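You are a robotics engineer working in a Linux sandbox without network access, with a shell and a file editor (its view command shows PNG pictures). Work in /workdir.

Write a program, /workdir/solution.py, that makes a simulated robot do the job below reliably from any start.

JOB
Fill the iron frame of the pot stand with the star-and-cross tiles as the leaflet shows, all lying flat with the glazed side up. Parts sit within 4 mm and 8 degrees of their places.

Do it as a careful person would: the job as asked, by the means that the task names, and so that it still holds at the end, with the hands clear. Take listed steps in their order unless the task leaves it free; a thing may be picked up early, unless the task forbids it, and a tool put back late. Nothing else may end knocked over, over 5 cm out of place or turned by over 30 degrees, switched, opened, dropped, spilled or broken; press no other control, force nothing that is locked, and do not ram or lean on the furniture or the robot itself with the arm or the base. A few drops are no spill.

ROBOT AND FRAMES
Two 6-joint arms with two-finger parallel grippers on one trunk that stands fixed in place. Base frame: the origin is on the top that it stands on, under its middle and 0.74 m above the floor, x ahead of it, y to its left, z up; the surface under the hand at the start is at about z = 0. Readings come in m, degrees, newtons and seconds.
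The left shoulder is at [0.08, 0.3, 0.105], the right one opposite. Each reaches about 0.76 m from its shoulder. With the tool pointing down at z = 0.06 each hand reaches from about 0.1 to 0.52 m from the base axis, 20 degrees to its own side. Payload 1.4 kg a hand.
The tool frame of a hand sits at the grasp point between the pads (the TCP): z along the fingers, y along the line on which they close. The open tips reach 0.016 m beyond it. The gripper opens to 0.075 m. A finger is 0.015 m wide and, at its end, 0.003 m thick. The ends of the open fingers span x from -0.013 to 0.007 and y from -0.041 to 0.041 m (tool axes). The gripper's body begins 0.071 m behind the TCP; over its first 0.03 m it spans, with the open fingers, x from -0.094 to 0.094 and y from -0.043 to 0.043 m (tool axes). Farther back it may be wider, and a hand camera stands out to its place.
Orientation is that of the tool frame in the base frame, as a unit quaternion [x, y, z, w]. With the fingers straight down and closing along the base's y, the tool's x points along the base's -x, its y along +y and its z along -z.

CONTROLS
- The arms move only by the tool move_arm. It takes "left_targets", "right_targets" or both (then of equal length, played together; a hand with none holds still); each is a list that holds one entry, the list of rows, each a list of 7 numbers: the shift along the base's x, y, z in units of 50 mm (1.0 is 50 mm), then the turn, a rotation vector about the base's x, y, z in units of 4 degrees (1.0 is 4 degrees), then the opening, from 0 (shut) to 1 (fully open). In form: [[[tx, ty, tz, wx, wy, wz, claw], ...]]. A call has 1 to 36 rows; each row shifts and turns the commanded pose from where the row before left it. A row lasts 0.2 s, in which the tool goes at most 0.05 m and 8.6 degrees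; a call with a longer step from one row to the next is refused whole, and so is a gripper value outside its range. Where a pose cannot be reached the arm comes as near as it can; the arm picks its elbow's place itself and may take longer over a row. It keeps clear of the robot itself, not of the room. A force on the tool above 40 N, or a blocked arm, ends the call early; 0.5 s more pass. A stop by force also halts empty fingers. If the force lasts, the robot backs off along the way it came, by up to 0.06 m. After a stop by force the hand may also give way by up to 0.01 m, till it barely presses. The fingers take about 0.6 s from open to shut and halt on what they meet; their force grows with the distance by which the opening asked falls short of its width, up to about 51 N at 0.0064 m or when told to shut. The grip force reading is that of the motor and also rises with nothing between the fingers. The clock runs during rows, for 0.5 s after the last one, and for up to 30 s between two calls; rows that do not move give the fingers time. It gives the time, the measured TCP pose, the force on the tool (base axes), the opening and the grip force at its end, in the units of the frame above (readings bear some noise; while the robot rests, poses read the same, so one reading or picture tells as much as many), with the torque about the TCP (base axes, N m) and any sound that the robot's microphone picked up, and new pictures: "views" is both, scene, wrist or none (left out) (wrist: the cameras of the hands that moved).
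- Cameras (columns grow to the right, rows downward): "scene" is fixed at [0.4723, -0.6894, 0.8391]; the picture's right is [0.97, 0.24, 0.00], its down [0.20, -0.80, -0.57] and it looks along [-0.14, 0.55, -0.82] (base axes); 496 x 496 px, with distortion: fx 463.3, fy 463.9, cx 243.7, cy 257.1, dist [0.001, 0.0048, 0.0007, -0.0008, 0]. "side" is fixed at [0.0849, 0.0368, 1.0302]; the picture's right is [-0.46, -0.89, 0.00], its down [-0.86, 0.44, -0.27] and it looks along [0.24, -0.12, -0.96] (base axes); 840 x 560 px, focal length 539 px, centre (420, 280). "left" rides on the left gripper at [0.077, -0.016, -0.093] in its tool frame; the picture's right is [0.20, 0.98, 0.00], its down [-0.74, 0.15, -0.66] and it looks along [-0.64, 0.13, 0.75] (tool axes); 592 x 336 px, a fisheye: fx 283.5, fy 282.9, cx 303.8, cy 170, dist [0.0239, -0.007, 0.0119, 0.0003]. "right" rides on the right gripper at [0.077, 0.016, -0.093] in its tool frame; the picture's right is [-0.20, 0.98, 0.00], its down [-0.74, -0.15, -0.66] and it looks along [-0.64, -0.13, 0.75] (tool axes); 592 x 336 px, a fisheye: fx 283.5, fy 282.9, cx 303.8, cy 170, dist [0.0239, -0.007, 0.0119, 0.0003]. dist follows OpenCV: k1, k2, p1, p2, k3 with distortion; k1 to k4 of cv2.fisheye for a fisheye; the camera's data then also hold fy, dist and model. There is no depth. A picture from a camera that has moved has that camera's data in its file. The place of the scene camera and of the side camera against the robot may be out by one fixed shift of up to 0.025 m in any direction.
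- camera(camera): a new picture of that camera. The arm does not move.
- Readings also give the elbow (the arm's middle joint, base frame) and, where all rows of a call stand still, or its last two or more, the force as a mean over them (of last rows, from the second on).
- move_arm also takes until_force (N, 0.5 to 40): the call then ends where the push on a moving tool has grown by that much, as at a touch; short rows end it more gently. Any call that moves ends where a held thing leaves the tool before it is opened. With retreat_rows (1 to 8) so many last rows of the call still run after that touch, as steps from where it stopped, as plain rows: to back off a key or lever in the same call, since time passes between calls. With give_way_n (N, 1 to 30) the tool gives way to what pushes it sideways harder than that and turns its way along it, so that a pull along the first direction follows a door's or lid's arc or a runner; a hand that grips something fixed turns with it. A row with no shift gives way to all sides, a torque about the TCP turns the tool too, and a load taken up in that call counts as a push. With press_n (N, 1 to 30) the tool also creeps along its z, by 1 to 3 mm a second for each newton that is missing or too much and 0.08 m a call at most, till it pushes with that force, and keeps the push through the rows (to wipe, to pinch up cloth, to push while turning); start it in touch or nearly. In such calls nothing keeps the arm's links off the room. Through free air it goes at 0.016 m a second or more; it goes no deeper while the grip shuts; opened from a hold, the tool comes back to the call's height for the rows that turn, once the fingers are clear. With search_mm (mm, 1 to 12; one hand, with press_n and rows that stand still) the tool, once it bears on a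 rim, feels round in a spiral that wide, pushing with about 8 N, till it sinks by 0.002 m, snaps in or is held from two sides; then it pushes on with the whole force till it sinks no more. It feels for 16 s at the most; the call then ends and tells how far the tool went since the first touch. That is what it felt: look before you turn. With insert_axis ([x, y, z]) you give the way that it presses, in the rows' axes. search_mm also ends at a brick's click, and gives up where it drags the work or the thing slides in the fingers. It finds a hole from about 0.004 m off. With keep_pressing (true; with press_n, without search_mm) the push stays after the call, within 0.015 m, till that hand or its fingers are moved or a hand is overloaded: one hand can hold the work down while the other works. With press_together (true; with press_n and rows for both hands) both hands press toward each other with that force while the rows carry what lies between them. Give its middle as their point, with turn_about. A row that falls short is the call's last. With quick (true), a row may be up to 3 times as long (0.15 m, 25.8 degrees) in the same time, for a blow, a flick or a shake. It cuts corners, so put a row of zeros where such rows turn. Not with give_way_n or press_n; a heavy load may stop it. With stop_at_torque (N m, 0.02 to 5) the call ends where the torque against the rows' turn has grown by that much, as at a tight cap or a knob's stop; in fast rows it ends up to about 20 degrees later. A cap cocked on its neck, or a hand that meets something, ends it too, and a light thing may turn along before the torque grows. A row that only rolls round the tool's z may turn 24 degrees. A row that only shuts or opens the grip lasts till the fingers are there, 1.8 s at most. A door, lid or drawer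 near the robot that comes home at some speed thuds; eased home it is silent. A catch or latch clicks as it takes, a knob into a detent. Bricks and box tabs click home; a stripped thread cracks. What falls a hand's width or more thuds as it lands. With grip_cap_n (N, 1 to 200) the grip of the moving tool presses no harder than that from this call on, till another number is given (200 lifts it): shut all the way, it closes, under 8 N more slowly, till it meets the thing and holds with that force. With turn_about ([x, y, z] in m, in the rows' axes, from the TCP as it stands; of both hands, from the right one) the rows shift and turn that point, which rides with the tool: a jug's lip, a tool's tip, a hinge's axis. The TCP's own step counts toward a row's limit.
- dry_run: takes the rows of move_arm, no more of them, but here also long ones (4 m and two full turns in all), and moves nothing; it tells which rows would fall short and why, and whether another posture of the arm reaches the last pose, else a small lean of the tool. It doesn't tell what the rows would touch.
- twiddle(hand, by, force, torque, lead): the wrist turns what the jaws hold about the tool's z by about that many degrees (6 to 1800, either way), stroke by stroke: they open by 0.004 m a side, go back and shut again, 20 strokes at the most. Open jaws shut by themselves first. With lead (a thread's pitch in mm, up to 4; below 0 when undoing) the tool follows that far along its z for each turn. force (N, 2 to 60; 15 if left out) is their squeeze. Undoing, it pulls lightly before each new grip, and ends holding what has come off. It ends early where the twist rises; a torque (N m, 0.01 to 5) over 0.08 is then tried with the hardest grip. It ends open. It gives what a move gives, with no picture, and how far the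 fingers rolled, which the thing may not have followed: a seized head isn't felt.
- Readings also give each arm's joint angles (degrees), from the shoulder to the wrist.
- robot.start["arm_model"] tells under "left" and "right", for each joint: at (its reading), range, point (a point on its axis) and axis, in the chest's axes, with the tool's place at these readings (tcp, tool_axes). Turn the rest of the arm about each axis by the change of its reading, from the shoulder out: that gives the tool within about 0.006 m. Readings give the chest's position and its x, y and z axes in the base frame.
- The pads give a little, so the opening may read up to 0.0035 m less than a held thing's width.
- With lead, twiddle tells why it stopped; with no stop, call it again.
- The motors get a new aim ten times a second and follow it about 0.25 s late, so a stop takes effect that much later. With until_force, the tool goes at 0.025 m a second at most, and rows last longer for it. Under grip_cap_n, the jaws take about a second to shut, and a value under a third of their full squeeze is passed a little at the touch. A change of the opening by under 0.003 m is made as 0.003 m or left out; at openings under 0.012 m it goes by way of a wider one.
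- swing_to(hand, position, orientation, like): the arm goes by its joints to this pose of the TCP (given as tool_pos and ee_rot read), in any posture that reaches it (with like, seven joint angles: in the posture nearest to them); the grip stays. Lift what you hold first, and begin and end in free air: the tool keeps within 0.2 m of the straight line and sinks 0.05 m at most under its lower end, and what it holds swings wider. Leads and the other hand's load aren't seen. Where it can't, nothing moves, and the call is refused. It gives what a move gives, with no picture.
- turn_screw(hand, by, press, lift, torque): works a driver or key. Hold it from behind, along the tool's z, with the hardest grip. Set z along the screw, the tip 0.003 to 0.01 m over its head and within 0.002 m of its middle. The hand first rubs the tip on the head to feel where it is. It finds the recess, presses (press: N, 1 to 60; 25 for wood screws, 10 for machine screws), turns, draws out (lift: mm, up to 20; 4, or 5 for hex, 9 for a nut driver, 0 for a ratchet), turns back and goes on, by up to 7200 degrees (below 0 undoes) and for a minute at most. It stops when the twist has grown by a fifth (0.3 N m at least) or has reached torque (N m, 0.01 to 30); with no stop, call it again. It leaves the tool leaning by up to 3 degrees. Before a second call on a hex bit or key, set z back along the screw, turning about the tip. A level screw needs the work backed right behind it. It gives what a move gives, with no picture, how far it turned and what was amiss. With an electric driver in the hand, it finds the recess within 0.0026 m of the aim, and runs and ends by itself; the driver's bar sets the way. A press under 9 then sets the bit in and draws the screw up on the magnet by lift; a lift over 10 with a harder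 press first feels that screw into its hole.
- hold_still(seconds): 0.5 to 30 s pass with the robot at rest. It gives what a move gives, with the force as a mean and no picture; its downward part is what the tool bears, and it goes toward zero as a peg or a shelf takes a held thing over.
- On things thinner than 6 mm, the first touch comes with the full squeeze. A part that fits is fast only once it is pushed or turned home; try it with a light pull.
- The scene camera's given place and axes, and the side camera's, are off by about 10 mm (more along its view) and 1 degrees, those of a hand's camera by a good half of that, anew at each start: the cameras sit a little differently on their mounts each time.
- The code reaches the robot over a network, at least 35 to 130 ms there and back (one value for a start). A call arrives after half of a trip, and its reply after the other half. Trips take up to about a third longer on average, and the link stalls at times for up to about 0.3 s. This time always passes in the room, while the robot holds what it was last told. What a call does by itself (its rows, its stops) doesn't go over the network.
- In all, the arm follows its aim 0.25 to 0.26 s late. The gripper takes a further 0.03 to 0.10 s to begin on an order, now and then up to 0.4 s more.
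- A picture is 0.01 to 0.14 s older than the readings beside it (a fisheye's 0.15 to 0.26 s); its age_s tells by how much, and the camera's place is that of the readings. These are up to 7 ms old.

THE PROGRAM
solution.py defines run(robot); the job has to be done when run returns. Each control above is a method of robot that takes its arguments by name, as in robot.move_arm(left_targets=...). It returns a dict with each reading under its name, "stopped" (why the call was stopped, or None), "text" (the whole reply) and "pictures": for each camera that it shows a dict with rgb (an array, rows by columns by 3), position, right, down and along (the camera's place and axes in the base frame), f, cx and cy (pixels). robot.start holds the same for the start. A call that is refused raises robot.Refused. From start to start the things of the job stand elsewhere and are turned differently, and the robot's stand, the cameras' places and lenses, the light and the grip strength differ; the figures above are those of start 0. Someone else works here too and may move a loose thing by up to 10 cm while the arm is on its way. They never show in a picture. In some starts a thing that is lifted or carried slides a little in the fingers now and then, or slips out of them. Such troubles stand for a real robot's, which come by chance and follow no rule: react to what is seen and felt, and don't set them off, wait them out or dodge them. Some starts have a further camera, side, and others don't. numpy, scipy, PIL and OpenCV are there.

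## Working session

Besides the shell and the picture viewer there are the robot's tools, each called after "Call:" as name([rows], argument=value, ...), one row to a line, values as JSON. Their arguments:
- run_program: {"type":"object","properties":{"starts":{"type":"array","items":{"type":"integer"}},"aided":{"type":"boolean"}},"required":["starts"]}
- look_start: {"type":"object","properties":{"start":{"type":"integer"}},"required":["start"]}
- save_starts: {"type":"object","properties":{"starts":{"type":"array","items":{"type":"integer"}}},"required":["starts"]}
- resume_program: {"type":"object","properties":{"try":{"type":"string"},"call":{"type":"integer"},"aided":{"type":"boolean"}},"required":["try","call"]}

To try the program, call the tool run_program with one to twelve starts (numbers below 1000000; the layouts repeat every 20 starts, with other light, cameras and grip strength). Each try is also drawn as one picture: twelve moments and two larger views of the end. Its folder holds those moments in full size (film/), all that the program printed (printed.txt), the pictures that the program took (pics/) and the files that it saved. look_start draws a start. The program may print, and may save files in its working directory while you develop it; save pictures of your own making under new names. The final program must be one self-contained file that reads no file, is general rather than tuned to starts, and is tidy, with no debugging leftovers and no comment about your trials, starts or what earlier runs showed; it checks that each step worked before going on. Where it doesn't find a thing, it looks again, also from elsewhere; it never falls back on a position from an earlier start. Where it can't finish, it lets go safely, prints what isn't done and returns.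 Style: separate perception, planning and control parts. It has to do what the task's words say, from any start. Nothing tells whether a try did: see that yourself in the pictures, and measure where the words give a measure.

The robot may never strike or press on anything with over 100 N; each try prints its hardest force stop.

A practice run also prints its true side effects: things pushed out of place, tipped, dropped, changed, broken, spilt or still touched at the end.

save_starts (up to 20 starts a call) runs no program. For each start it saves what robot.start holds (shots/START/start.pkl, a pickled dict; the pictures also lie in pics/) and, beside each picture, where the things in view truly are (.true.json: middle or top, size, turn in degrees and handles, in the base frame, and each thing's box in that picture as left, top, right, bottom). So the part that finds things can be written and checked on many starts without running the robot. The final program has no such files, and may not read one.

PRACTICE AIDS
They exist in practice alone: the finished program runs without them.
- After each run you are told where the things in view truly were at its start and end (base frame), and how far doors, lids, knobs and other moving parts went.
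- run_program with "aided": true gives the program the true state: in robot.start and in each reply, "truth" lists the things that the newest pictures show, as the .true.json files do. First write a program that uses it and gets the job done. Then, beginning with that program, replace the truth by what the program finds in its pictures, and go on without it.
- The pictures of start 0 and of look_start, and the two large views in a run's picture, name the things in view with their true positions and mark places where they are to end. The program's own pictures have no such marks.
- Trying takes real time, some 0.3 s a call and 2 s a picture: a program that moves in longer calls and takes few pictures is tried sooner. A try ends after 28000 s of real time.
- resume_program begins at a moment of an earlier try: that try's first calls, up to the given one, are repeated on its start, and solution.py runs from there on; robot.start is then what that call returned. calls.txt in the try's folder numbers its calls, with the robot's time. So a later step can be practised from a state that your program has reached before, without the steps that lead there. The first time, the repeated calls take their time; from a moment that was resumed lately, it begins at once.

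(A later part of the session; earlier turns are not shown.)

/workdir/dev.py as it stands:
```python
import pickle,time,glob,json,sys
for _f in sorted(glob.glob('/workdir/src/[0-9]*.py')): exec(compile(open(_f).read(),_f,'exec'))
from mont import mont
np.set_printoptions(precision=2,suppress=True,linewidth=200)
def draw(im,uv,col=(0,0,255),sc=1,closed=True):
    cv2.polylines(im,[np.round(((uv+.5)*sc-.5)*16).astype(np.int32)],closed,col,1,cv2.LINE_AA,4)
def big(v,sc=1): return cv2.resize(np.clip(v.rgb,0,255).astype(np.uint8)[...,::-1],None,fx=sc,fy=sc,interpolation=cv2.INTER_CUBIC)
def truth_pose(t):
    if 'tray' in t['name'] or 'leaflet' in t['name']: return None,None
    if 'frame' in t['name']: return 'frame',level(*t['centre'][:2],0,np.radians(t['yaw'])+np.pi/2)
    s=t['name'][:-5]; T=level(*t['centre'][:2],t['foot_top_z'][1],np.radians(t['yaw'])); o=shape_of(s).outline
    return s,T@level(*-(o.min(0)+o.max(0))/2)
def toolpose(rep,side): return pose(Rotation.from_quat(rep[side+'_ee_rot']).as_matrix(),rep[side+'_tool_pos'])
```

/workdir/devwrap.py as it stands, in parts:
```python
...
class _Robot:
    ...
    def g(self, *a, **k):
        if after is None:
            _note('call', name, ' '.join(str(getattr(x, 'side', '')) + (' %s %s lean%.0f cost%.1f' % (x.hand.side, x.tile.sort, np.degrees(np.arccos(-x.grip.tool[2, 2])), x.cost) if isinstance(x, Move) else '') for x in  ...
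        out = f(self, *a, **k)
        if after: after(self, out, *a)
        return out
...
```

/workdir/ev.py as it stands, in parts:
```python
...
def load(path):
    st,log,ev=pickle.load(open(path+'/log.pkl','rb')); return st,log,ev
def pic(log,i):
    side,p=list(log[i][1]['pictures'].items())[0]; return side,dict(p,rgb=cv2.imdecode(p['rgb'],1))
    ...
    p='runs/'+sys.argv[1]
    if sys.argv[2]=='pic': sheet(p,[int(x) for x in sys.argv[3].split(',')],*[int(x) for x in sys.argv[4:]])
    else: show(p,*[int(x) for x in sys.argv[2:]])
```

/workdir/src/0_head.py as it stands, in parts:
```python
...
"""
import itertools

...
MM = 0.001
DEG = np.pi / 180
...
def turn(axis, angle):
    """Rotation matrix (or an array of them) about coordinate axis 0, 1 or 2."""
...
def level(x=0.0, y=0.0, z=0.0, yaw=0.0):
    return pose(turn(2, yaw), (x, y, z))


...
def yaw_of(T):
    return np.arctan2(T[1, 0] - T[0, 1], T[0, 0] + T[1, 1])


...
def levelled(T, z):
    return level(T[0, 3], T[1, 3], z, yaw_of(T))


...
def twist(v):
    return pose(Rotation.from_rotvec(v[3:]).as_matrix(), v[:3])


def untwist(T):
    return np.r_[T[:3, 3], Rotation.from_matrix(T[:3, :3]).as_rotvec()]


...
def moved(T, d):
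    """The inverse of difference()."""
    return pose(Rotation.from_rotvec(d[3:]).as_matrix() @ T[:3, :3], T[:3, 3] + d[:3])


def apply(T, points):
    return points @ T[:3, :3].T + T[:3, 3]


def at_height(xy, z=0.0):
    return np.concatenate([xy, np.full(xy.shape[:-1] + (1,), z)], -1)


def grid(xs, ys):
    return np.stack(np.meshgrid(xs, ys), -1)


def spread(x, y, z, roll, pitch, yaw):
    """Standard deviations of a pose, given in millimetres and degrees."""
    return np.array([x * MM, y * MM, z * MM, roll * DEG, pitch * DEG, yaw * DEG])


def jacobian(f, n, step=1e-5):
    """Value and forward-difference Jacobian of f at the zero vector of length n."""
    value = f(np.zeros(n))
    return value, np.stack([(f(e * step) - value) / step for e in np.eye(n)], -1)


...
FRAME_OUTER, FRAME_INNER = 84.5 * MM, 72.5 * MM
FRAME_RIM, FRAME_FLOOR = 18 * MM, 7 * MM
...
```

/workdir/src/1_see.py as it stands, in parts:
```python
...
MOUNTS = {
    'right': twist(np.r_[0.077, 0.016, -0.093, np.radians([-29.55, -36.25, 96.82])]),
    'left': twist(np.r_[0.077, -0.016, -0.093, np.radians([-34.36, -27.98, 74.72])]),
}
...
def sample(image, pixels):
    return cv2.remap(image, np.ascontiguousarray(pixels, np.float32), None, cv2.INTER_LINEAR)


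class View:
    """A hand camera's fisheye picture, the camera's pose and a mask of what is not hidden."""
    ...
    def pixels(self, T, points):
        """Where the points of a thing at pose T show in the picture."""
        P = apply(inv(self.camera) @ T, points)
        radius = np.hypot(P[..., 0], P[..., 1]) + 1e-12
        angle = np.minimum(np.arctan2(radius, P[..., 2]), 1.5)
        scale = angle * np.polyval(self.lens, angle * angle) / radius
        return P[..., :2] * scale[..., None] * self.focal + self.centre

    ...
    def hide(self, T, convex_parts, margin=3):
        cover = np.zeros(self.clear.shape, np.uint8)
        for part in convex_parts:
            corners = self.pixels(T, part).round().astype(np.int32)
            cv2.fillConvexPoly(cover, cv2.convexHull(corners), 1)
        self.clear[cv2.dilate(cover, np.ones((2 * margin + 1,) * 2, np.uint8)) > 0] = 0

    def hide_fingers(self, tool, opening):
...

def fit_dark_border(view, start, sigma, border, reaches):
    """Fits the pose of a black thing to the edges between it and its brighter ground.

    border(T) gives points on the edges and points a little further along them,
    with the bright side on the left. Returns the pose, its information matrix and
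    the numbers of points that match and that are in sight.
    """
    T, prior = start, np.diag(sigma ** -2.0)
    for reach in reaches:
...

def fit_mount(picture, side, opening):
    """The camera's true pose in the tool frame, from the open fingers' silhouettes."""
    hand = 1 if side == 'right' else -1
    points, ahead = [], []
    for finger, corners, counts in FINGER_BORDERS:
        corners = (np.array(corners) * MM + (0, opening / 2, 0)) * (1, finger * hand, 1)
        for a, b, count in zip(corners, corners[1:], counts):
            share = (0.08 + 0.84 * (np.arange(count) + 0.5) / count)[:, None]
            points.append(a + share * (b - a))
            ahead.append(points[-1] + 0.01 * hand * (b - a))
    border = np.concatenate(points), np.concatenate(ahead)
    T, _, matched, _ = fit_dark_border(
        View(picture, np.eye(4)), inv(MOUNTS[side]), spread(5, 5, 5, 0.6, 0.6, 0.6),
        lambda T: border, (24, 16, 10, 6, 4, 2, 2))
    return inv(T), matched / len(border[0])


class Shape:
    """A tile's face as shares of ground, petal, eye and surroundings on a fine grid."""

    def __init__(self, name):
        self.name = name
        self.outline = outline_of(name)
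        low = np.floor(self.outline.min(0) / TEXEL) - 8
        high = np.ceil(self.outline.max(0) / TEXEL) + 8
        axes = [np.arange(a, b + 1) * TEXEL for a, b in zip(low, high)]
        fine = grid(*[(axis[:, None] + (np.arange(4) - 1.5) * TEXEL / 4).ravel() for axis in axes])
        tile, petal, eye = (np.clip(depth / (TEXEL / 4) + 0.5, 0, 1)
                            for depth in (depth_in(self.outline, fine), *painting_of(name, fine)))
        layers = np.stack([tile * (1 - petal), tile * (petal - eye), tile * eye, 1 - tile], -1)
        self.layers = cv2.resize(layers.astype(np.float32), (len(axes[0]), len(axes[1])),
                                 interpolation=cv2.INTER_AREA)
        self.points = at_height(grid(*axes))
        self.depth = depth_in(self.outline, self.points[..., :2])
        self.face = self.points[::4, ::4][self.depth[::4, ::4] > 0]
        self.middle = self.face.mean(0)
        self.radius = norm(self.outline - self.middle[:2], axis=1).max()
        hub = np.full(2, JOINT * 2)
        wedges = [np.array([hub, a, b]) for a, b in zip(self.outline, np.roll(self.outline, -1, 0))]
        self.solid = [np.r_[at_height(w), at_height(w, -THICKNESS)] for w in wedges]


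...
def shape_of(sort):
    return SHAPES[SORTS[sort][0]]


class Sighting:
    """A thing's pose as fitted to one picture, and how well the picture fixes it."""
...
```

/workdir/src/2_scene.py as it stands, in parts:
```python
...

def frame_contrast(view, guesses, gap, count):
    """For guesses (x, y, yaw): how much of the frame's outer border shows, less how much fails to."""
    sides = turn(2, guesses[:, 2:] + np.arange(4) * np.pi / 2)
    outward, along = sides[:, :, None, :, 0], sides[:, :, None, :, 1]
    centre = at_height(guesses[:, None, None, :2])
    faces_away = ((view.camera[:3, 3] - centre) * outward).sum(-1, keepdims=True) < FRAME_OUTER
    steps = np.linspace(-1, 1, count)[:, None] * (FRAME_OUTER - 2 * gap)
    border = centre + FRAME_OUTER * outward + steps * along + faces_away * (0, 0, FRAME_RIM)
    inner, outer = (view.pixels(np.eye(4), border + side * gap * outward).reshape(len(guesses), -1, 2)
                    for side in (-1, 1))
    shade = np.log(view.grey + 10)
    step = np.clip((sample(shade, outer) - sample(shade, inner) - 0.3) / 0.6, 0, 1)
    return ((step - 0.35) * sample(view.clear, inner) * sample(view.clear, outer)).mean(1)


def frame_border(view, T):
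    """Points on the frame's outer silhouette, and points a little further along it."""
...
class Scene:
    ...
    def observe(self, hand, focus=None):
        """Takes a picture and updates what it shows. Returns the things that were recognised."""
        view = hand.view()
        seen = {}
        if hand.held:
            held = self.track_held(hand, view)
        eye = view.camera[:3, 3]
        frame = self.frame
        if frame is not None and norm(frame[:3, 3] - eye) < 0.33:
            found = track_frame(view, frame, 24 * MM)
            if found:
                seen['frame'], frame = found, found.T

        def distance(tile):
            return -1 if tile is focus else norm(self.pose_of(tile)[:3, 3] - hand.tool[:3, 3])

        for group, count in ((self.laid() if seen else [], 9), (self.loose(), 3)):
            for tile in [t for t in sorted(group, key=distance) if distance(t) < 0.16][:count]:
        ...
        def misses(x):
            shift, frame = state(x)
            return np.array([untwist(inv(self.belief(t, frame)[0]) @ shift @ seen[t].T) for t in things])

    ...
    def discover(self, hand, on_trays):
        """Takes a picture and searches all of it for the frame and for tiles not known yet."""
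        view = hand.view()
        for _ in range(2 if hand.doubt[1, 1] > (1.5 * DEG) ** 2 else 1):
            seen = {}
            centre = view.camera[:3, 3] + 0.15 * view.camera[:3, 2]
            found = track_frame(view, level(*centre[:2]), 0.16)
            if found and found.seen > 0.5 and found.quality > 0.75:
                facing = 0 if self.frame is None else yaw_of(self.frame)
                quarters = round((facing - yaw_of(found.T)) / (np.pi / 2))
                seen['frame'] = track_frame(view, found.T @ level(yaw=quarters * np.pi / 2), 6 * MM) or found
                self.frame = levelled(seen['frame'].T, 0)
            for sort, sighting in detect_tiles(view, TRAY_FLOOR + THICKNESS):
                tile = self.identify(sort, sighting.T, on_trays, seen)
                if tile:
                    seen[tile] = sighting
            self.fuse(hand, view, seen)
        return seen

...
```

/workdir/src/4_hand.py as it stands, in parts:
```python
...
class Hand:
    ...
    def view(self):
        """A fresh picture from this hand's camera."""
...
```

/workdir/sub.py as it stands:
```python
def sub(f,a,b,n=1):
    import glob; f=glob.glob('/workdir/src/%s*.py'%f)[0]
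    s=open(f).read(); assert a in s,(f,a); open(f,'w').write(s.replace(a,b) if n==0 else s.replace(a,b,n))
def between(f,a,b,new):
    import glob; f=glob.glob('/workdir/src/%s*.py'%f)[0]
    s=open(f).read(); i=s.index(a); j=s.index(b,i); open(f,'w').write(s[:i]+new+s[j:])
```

View /workdir/v/a.png

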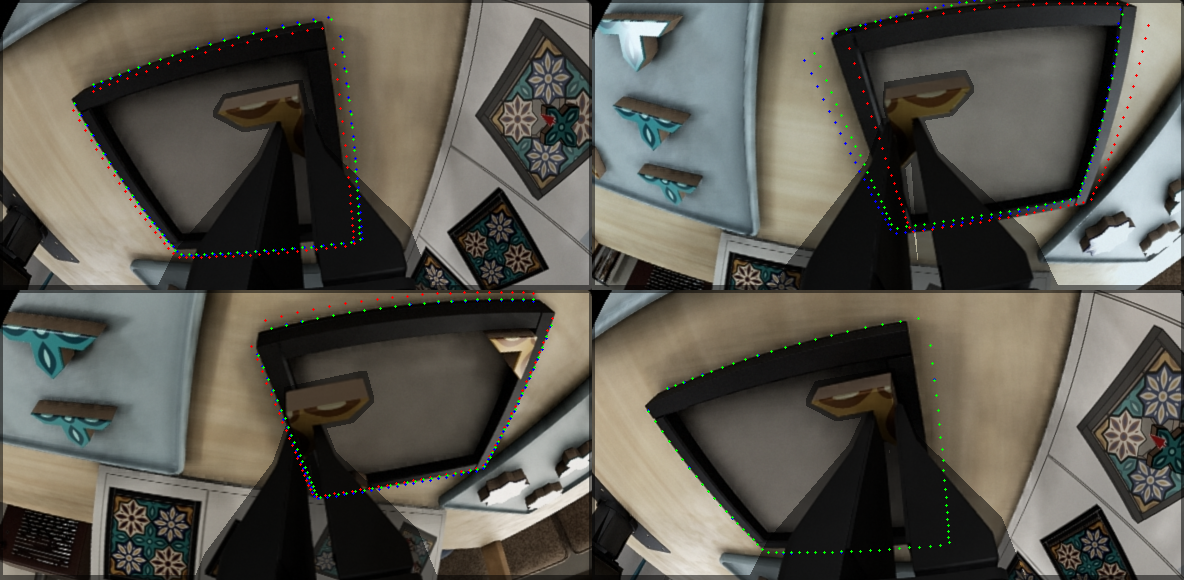

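```bash
cd /workdir; python - <<'E'
from sub import *
between('1','def fit_dark_border','def fit_mount','''def edge_normals(view, T, points, ahead):
    """Pixels of points on an edge, and the edge's normals there (to the left of `ahead`)."""
    at = view.pixels(T, points)
    tangent = view.pixels(T, ahead) - at
    return at, tangent[:, ::-1] * (1, -1) / (norm(tangent, axis=1)[:, None] + 1e-12)


def fit_edges(view, T, start, sigma, points, hits, normals, scale):
    """Moves pose T so that the points show on the edges found. Also gives information and misses."""
    prior = np.diag(sigma ** -2.0)
    for sweep in range(1, 6):
        miss, J = jacobian(lambda d: ((view.pixels(T @ twist(d), points) - hits) * normals).sum(1), 6)
        width = max(0.3, scale / sweep)
        weighted = J.T / (1 + (miss / width) ** 2) ** 2 / (2 * width) ** 2
        pull = weighted @ miss + prior @ untwist(inv(start) @ T)
        T = T @ twist(-np.linalg.solve(weighted @ J + prior, pull))
    return T, weighted @ J, miss


def fit_dark_border(view, T, sigma, points, ahead, reaches, darkest_first=False):
    """Fits the pose of a black thing to the edges between it and its brighter ground.

    Returns the pose, its information and the numbers of points that match and that are in sight.
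    """
    start = T
    for reach in reaches:
        at, normals = edge_normals(view, T, points, ahead)
        steps = np.arange(-reach - 2, reach + 2.01, 0.5)
        line = at[:, None] + steps[:, None] * normals[:, None]
        along = normals[:, None, ::-1] * (-1, 1)
        profile = sum(sample(view.grey, line + k * along) for k in (-1, 0, 1)) / 3
        profile = cv2.GaussianBlur(profile, (7, 1), 1.0)
        rise = profile[:, 2:] - profile[:, :-2]
        row = np.arange(len(at))
        peak = (rise / (profile[:, :-2] + 25) if darkest_first else rise)[:, 3:-3].argmax(1) + 3
        for _ in range(3):
            climb = np.stack([rise[row, peak + k] for k in (-1, 0, 1)]).argmax(0) - 1
            peak = np.clip(peak + climb, 2, rise.shape[1] - 3)
        a, b, c = (rise[row, peak + k] for k in (-1, 0, 1))
        offset = steps[peak + 1] + np.clip((c - a) / np.maximum(2 * (2 * b - a - c), 1e-6), -1, 1) / 2
        hits = at + offset[:, None] * normals
        in_sight = sample(view.clear, hits[None])[0] > 0.99
        good = in_sight & (b > 6) & (profile[row, np.maximum(peak - 4, 0)] < (75 if darkest_first else 190))
        if good.sum() < 15:
            return start, np.zeros((6, 6)), 0, in_sight.sum()
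        T, information, miss = fit_edges(view, T, start, sigma, points[good], hits[good], normals[good], reach / 2)
    return T, information, (np.abs(miss) < 0.8).sum(), in_sight.sum()


''')
between('1','    border = np.concatenate(points)','class Shape','''    points, ahead, view = np.concatenate(points), np.concatenate(ahead), View(picture, np.eye(4))
    fits = [fit_dark_border(view, inv(level(*guess) @ MOUNTS[side]), spread(6, 6, 6, 0.6, 0.6, 0.6),
                            points, ahead, (24, 16, 10, 6, 4, 2, 2), darkest_first=True)
            for guess in np.r_[np.zeros((1, 3)), np.eye(3), -np.eye(3)] * 8 * MM]
    T, _, matched, _ = max(fits, key=lambda fit: fit[2])
    return inv(T), matched / len(points)


''')
between('2','def frame_contrast','# ====','''def frame_border(view, guesses, count, trim):
    """For guesses (x, y, yaw): points on the frame's outer silhouette, and its outward normals."""
    sides = turn(2, guesses[:, 2:] + np.arange(4) * np.pi / 2)
    outward, along = sides[:, :, None, :, 0], sides[:, :, None, :, 1]
    centre = at_height(guesses[:, None, None, :2])
    faces_away = ((view.camera[:3, 3] - centre) * outward).sum(-1, keepdims=True) < FRAME_OUTER
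    steps = np.linspace(-1, 1, count)[:, None] * (FRAME_OUTER - trim)
    return centre + FRAME_OUTER * outward + steps * along + faces_away * (0, 0, FRAME_RIM), outward


def border_steps(view, points, outward, gap):
    """How clearly the black frame meets the table at each point (0 to 1), and whether it is in sight."""
    warmth = 1.6 * view.rgb[..., 0] - 0.6 * view.rgb[..., 2]
    inner, outer = (view.pixels(np.eye(4), points + side * gap * outward).reshape(len(points), -1, 2)
                    for side in (-1, 1))
    dark, bright = sample(warmth, inner), sample(warmth, outer)
    step = np.clip((bright - dark) / np.percentile(warmth[::8, ::8], 85) / 0.7, 0, 1) * (dark < 0.7 * bright)
    sight = sample(view.clear, inner) * sample(view.clear, outer)
    return step.reshape(points.shape[:-1]), sight.reshape(points.shape[:-1])


def track_frame(view, expected):
    """Finds each of the frame's sides near where it is expected, then fits its pose to them."""
    guess = np.r_[expected[:2, 3], yaw_of(expected)]
    T = levelled(expected, 0)
    border, outward = (a[0] for a in frame_border(view, guess[None], 40, 3 * MM))
    shifts = np.arange(-36, 37)
    step, sight = border_steps(view, border + shifts[:, None, None, None] * MM * outward, outward, 1.5 * MM)
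    lines = grid(np.arange(-26, 27), np.arange(-9, 10)).reshape(-1, 2) @ [np.ones(40), np.linspace(-1, 1, 40)]
    cells = np.round(lines).astype(int) - shifts[0], slice(None), np.arange(40)
    scores = (((step - 0.25) * sight)[cells].sum(1) - 40 * np.abs(lines).mean(1)[:, None])
    scores = ((step - 0.25) * sight)[cells].sum(1) - 0.08 * np.abs(lines).mean(1)[:, None]
    found = border + lines[scores.argmax(0)][..., None] * MM * outward
    used = ((sample(view.clear, view.pixels(np.eye(4), found)) > 0.99) & (scores.max(0) > 1.5)[:, None]).ravel()
    if used.sum() < 25:
        return None
    back = MM * outward[..., [1, 0, 2]] * (1, -1, 0)
    points, ahead = (apply(inv(T), p.reshape(-1, 3)) for p in (border, border + back))
    hits, normals = edge_normals(view, np.eye(4), found.reshape(-1, 3), (found + back).reshape(-1, 3))
    sigma = spread(12, 12, 6, 2.5, 2.5, 4)
    T = fit_edges(view, T, T, sigma, points[used], hits[used], normals[used], 24)[0]
    eye = (inv(T) @ view.camera)[:3, 3]
    faces_away = np.repeat([(eye @ turn(2, k * np.pi / 2))[0] < FRAME_OUTER for k in range(4)], 40)
    points[:, 2] = ahead[:, 2] = faces_away * FRAME_RIM
    T, information, matched, in_sight = fit_dark_border(view, T, sigma, points, ahead, (5, 3, 2, 2))
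    if matched < 30 or matched < 0.87 * in_sight:
        return None
    return Sighting(T, information, matched / in_sight, in_sight / len(points))


def detect_frame(view):
    """Searches the whole view for the frame."""
    centre = view.camera[:3, 3] + 0.15 * view.camera[:3, 2]
    shifts = grid(*[np.arange(-20, 21) * 8 * MM] * 2).reshape(-1, 2) + centre[:2]
    best = []
    for yaw in np.arange(-45, 45, 7.5) * DEG:
        guesses = at_height(shifts, yaw)
        step, sight = border_steps(view, *frame_border(view, guesses, 10, 12 * MM), 7 * MM)
        scores = ((step - 0.35) * sight).mean((1, 2))
        best.append((scores.max(), *guesses[scores.argmax()]))
    _, x, y, yaw = max(best)
    found = track_frame(view, level(x, y, 0, yaw))
    return found if found and found.seen > 0.5 else None


''')
sub('2','''    scores = (((step - 0.25) * sight)[cells].sum(1) - 40 * np.abs(lines).mean(1)[:, None])\n''','')
sub('2','track_frame(view, frame, 24 * MM)','track_frame(view, frame)')
between('2','            centre = view.camera[:3, 3] + 0.15 * view.camera[:3, 2]\n            found','                facing','''            found = detect_frame(view)
            if found:
''')
sub('2','np.pi / 2), 6 * MM) or found','np.pi / 2)) or found')
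sub('ev' if 0 else '0','import itertools','import itertools')
E
sed -i "s/if sys.argv\[2\]=='pic'/if sys.argv[2:3]==['pic']/" ev.py
cat > t9.py <<'E'
from ev import *
def viewof(log,e):
    o=e[3]; side,pc=pic(log,e[0]-1); v=View(pc,o['tool']@o['mount']); v.hide_fingers(o['tool'],log[e[0]-1][1][side+'_gripper_width'])
    if o['held']: v.hide(o['tool']@o['load'],shape_of(o['held']).solid)
    return v
if __name__=='__main__':
  rng=np.random.default_rng(0)
  for p in sys.argv[1:]:
    st,log,ev=load('runs/'+p); out=[]
    for e in ev:
        if e[2]!='obs' or e[3]['frame'] is None or norm(e[3]['frame'][:3,3]-e[3]['tool'][:3,3])>.17: continue
        v=viewof(log,e); F=e[3]['frame']; t0=time.time(); f=track_frame(v,F); dt=time.time()-t0; d=detect_frame(v); n=0; c0=v.camera
        if f:
            for k in range(6):
                v.camera=moved(c0,spread(5,5,2,1,1,2)*rng.normal(size=6)); g=track_frame(v,F)
                n+=0 if g is None else 1 if norm((inv(v.camera)@g.T)[:3,3]-(inv(c0)@f.T)[:3,3])<.0015 else 100
        out.append('%d:%s'%(e[0],'--' if f is None else '%.2f/%.1f/%d%s'%(f.quality,f.seen,n,'D' if d else '')))
    print(p,'%.2fs'%dt,' '.join(out))
E
python t9.py 006_start2 006_start14 006_start7 005_start2;  python ev.py 006_start14 | cut -c1-150 | head -32
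```

```text
006_start2 0.04s 15:1.00/0.7/6D 17:1.00/0.4/6 46:1.00/0.6/6D
006_start14 0.04s 21:0.98/0.5/6D 31:0.94/0.7/6D 55:--
006_start7 0.04s 21:1.00/0.8/6D 23:1.00/0.5/105 45:0.97/0.7/6D 49:0.97/0.7/6D 59:0.99/0.7/6D 66:0.97/0.7/6D 71:0.98/0.8/6D 89:1.00/0.7/6D 91:1.00/0.7/6D 98:0.98/0.7/6D 105:1.00/0.7/6D 110:0.97/0.8/6D 136:--
005_start2 0.04s 15:1.00/0.7/6D 17:1.00/0.4/6 40:1.00/0.6/5D 44:1.00/0.6/5D 50:1.00/0.6/5D 57:1.00/0.6/5D 61:1.00/0.8/6D
0 0s == survey 
4   survey l [349.6 165.2 124.3] err [ 0.7 -0.6  2.1] tcr0.95/1.0 cst0.96/1.0 bst0.96/0.8 
6   survey l [256.5  47.6 122.4] err [-0.6 -0.5  2.2] tcr0.95/1.0 cst0.96/1.0 cst0.96/1.0 bst0.94/0.8 
8   survey l [357.7   5.  124.4] err [-1.9 -0.1  2.1] cst0.96/0.8 bst0.94/1.0 
10   survey l [455.7 157.6 128.1] err [-0.8 -0.3  1.9] bst0.92/1.0 
12   survey l [195.2 139.5 126.6] err [-1.2 -0.2  1.9] tcr0.95/1.0 bst0.95/1.0 bst0.93/1.0 
12 44s == park left
17   survey r [ 304.5 -506.2  128.3] err [3.3 0.9 3. ] ted0.96/1.0 yco0.96/1.0 yco0.94/1.0 yco0.96/1.0 yco0.93/1.0 
19   survey r [ 377.4 -343.5  122.1] err [4.3 0.9 3.5] ted0.94/0.9 yco0.95/1.0 yco0.95/1.0 yco0.94/1.0 
21   survey r [ 350.2 -165.   117.3] err [0.6 0.4 3.7] frame0.98/0.5 
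23   survey r [ 453.9 -157.3  121.5] err [-2.4 -0.2  3.9] bst0.90/0.8 
25   survey r [ 476.4 -360.8  124.7] err [-2.4 -0.2  3.2] yco0.94/1.0 
27   survey r [ 405.1 -541.6  127.4] err [-1.2  0.7  2.2] yco0.93/1.0 yco0.90/1.0 
29   survey r [ 219.8 -433.   126.4] err [0.8 1.3 3.2] ted0.95/1.0 ted0.93/1.0 yco0.94/1.0 yco0.93/1.0 
31   survey r [ 268.3 -280.8  124. ] err [1.3 0.4 3.5] frame0.94/0.7 ted0.96/1.0 ted0.95/1.0 
33   survey r [256.5 -47.7 122.7] err [-1.  -0.4  4.4] frame1.00/0.5 tcr0.92/0.9 cst0.96/1.0 bst0.93/0.9 
35   survey r [356.   -5.1 120. ] err [-5.5 -0.3  4.3] tcr0.96/1.0 bst0.95/1.0 bst0.95/0.9 
36 150s == pick  right yellow corner lean0 cost0.0
39   see r [ 200.8 -584.7   61.5] err [-4.3  1.2  2.2] yco0.85/1.0 yco0.94/0.9 yco0.95/1.0 
44   see r [ 192.3 -585.5   44.3] err [-4.1  1.3  1.8] yco0.80/1.0 yco0.92/1.0 yco0.96/0.9 
48   pick r [ 191.9 -585.1   33.2] err [-2.6  1.2  1.7] yco0.84/1.0 yco0.91/1.0 yco0.94/0.7 
50   pick r [ 191.5 -584.4   31.5] err [-2.1  1.   1.7] yco0.84/1.0 yco0.90/1.0 yco0.95/0.7 
53   see_held r [ 192.4 -584.9   60.7] err [-2.7  1.   1.6] yco0.94/1.0 yco0.96/1.0 yco*0.83/0.7 load [17.7 -5.1 12.9] w8.5
53 178s == lay  right yellow corner lean0 cost0.0
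55   see_held r [ 296.2 -276.8   68.4] err [-2.7  1.   1.6] yco*0.87/0.7 load [17.  -5.  14.5] w8.5
```

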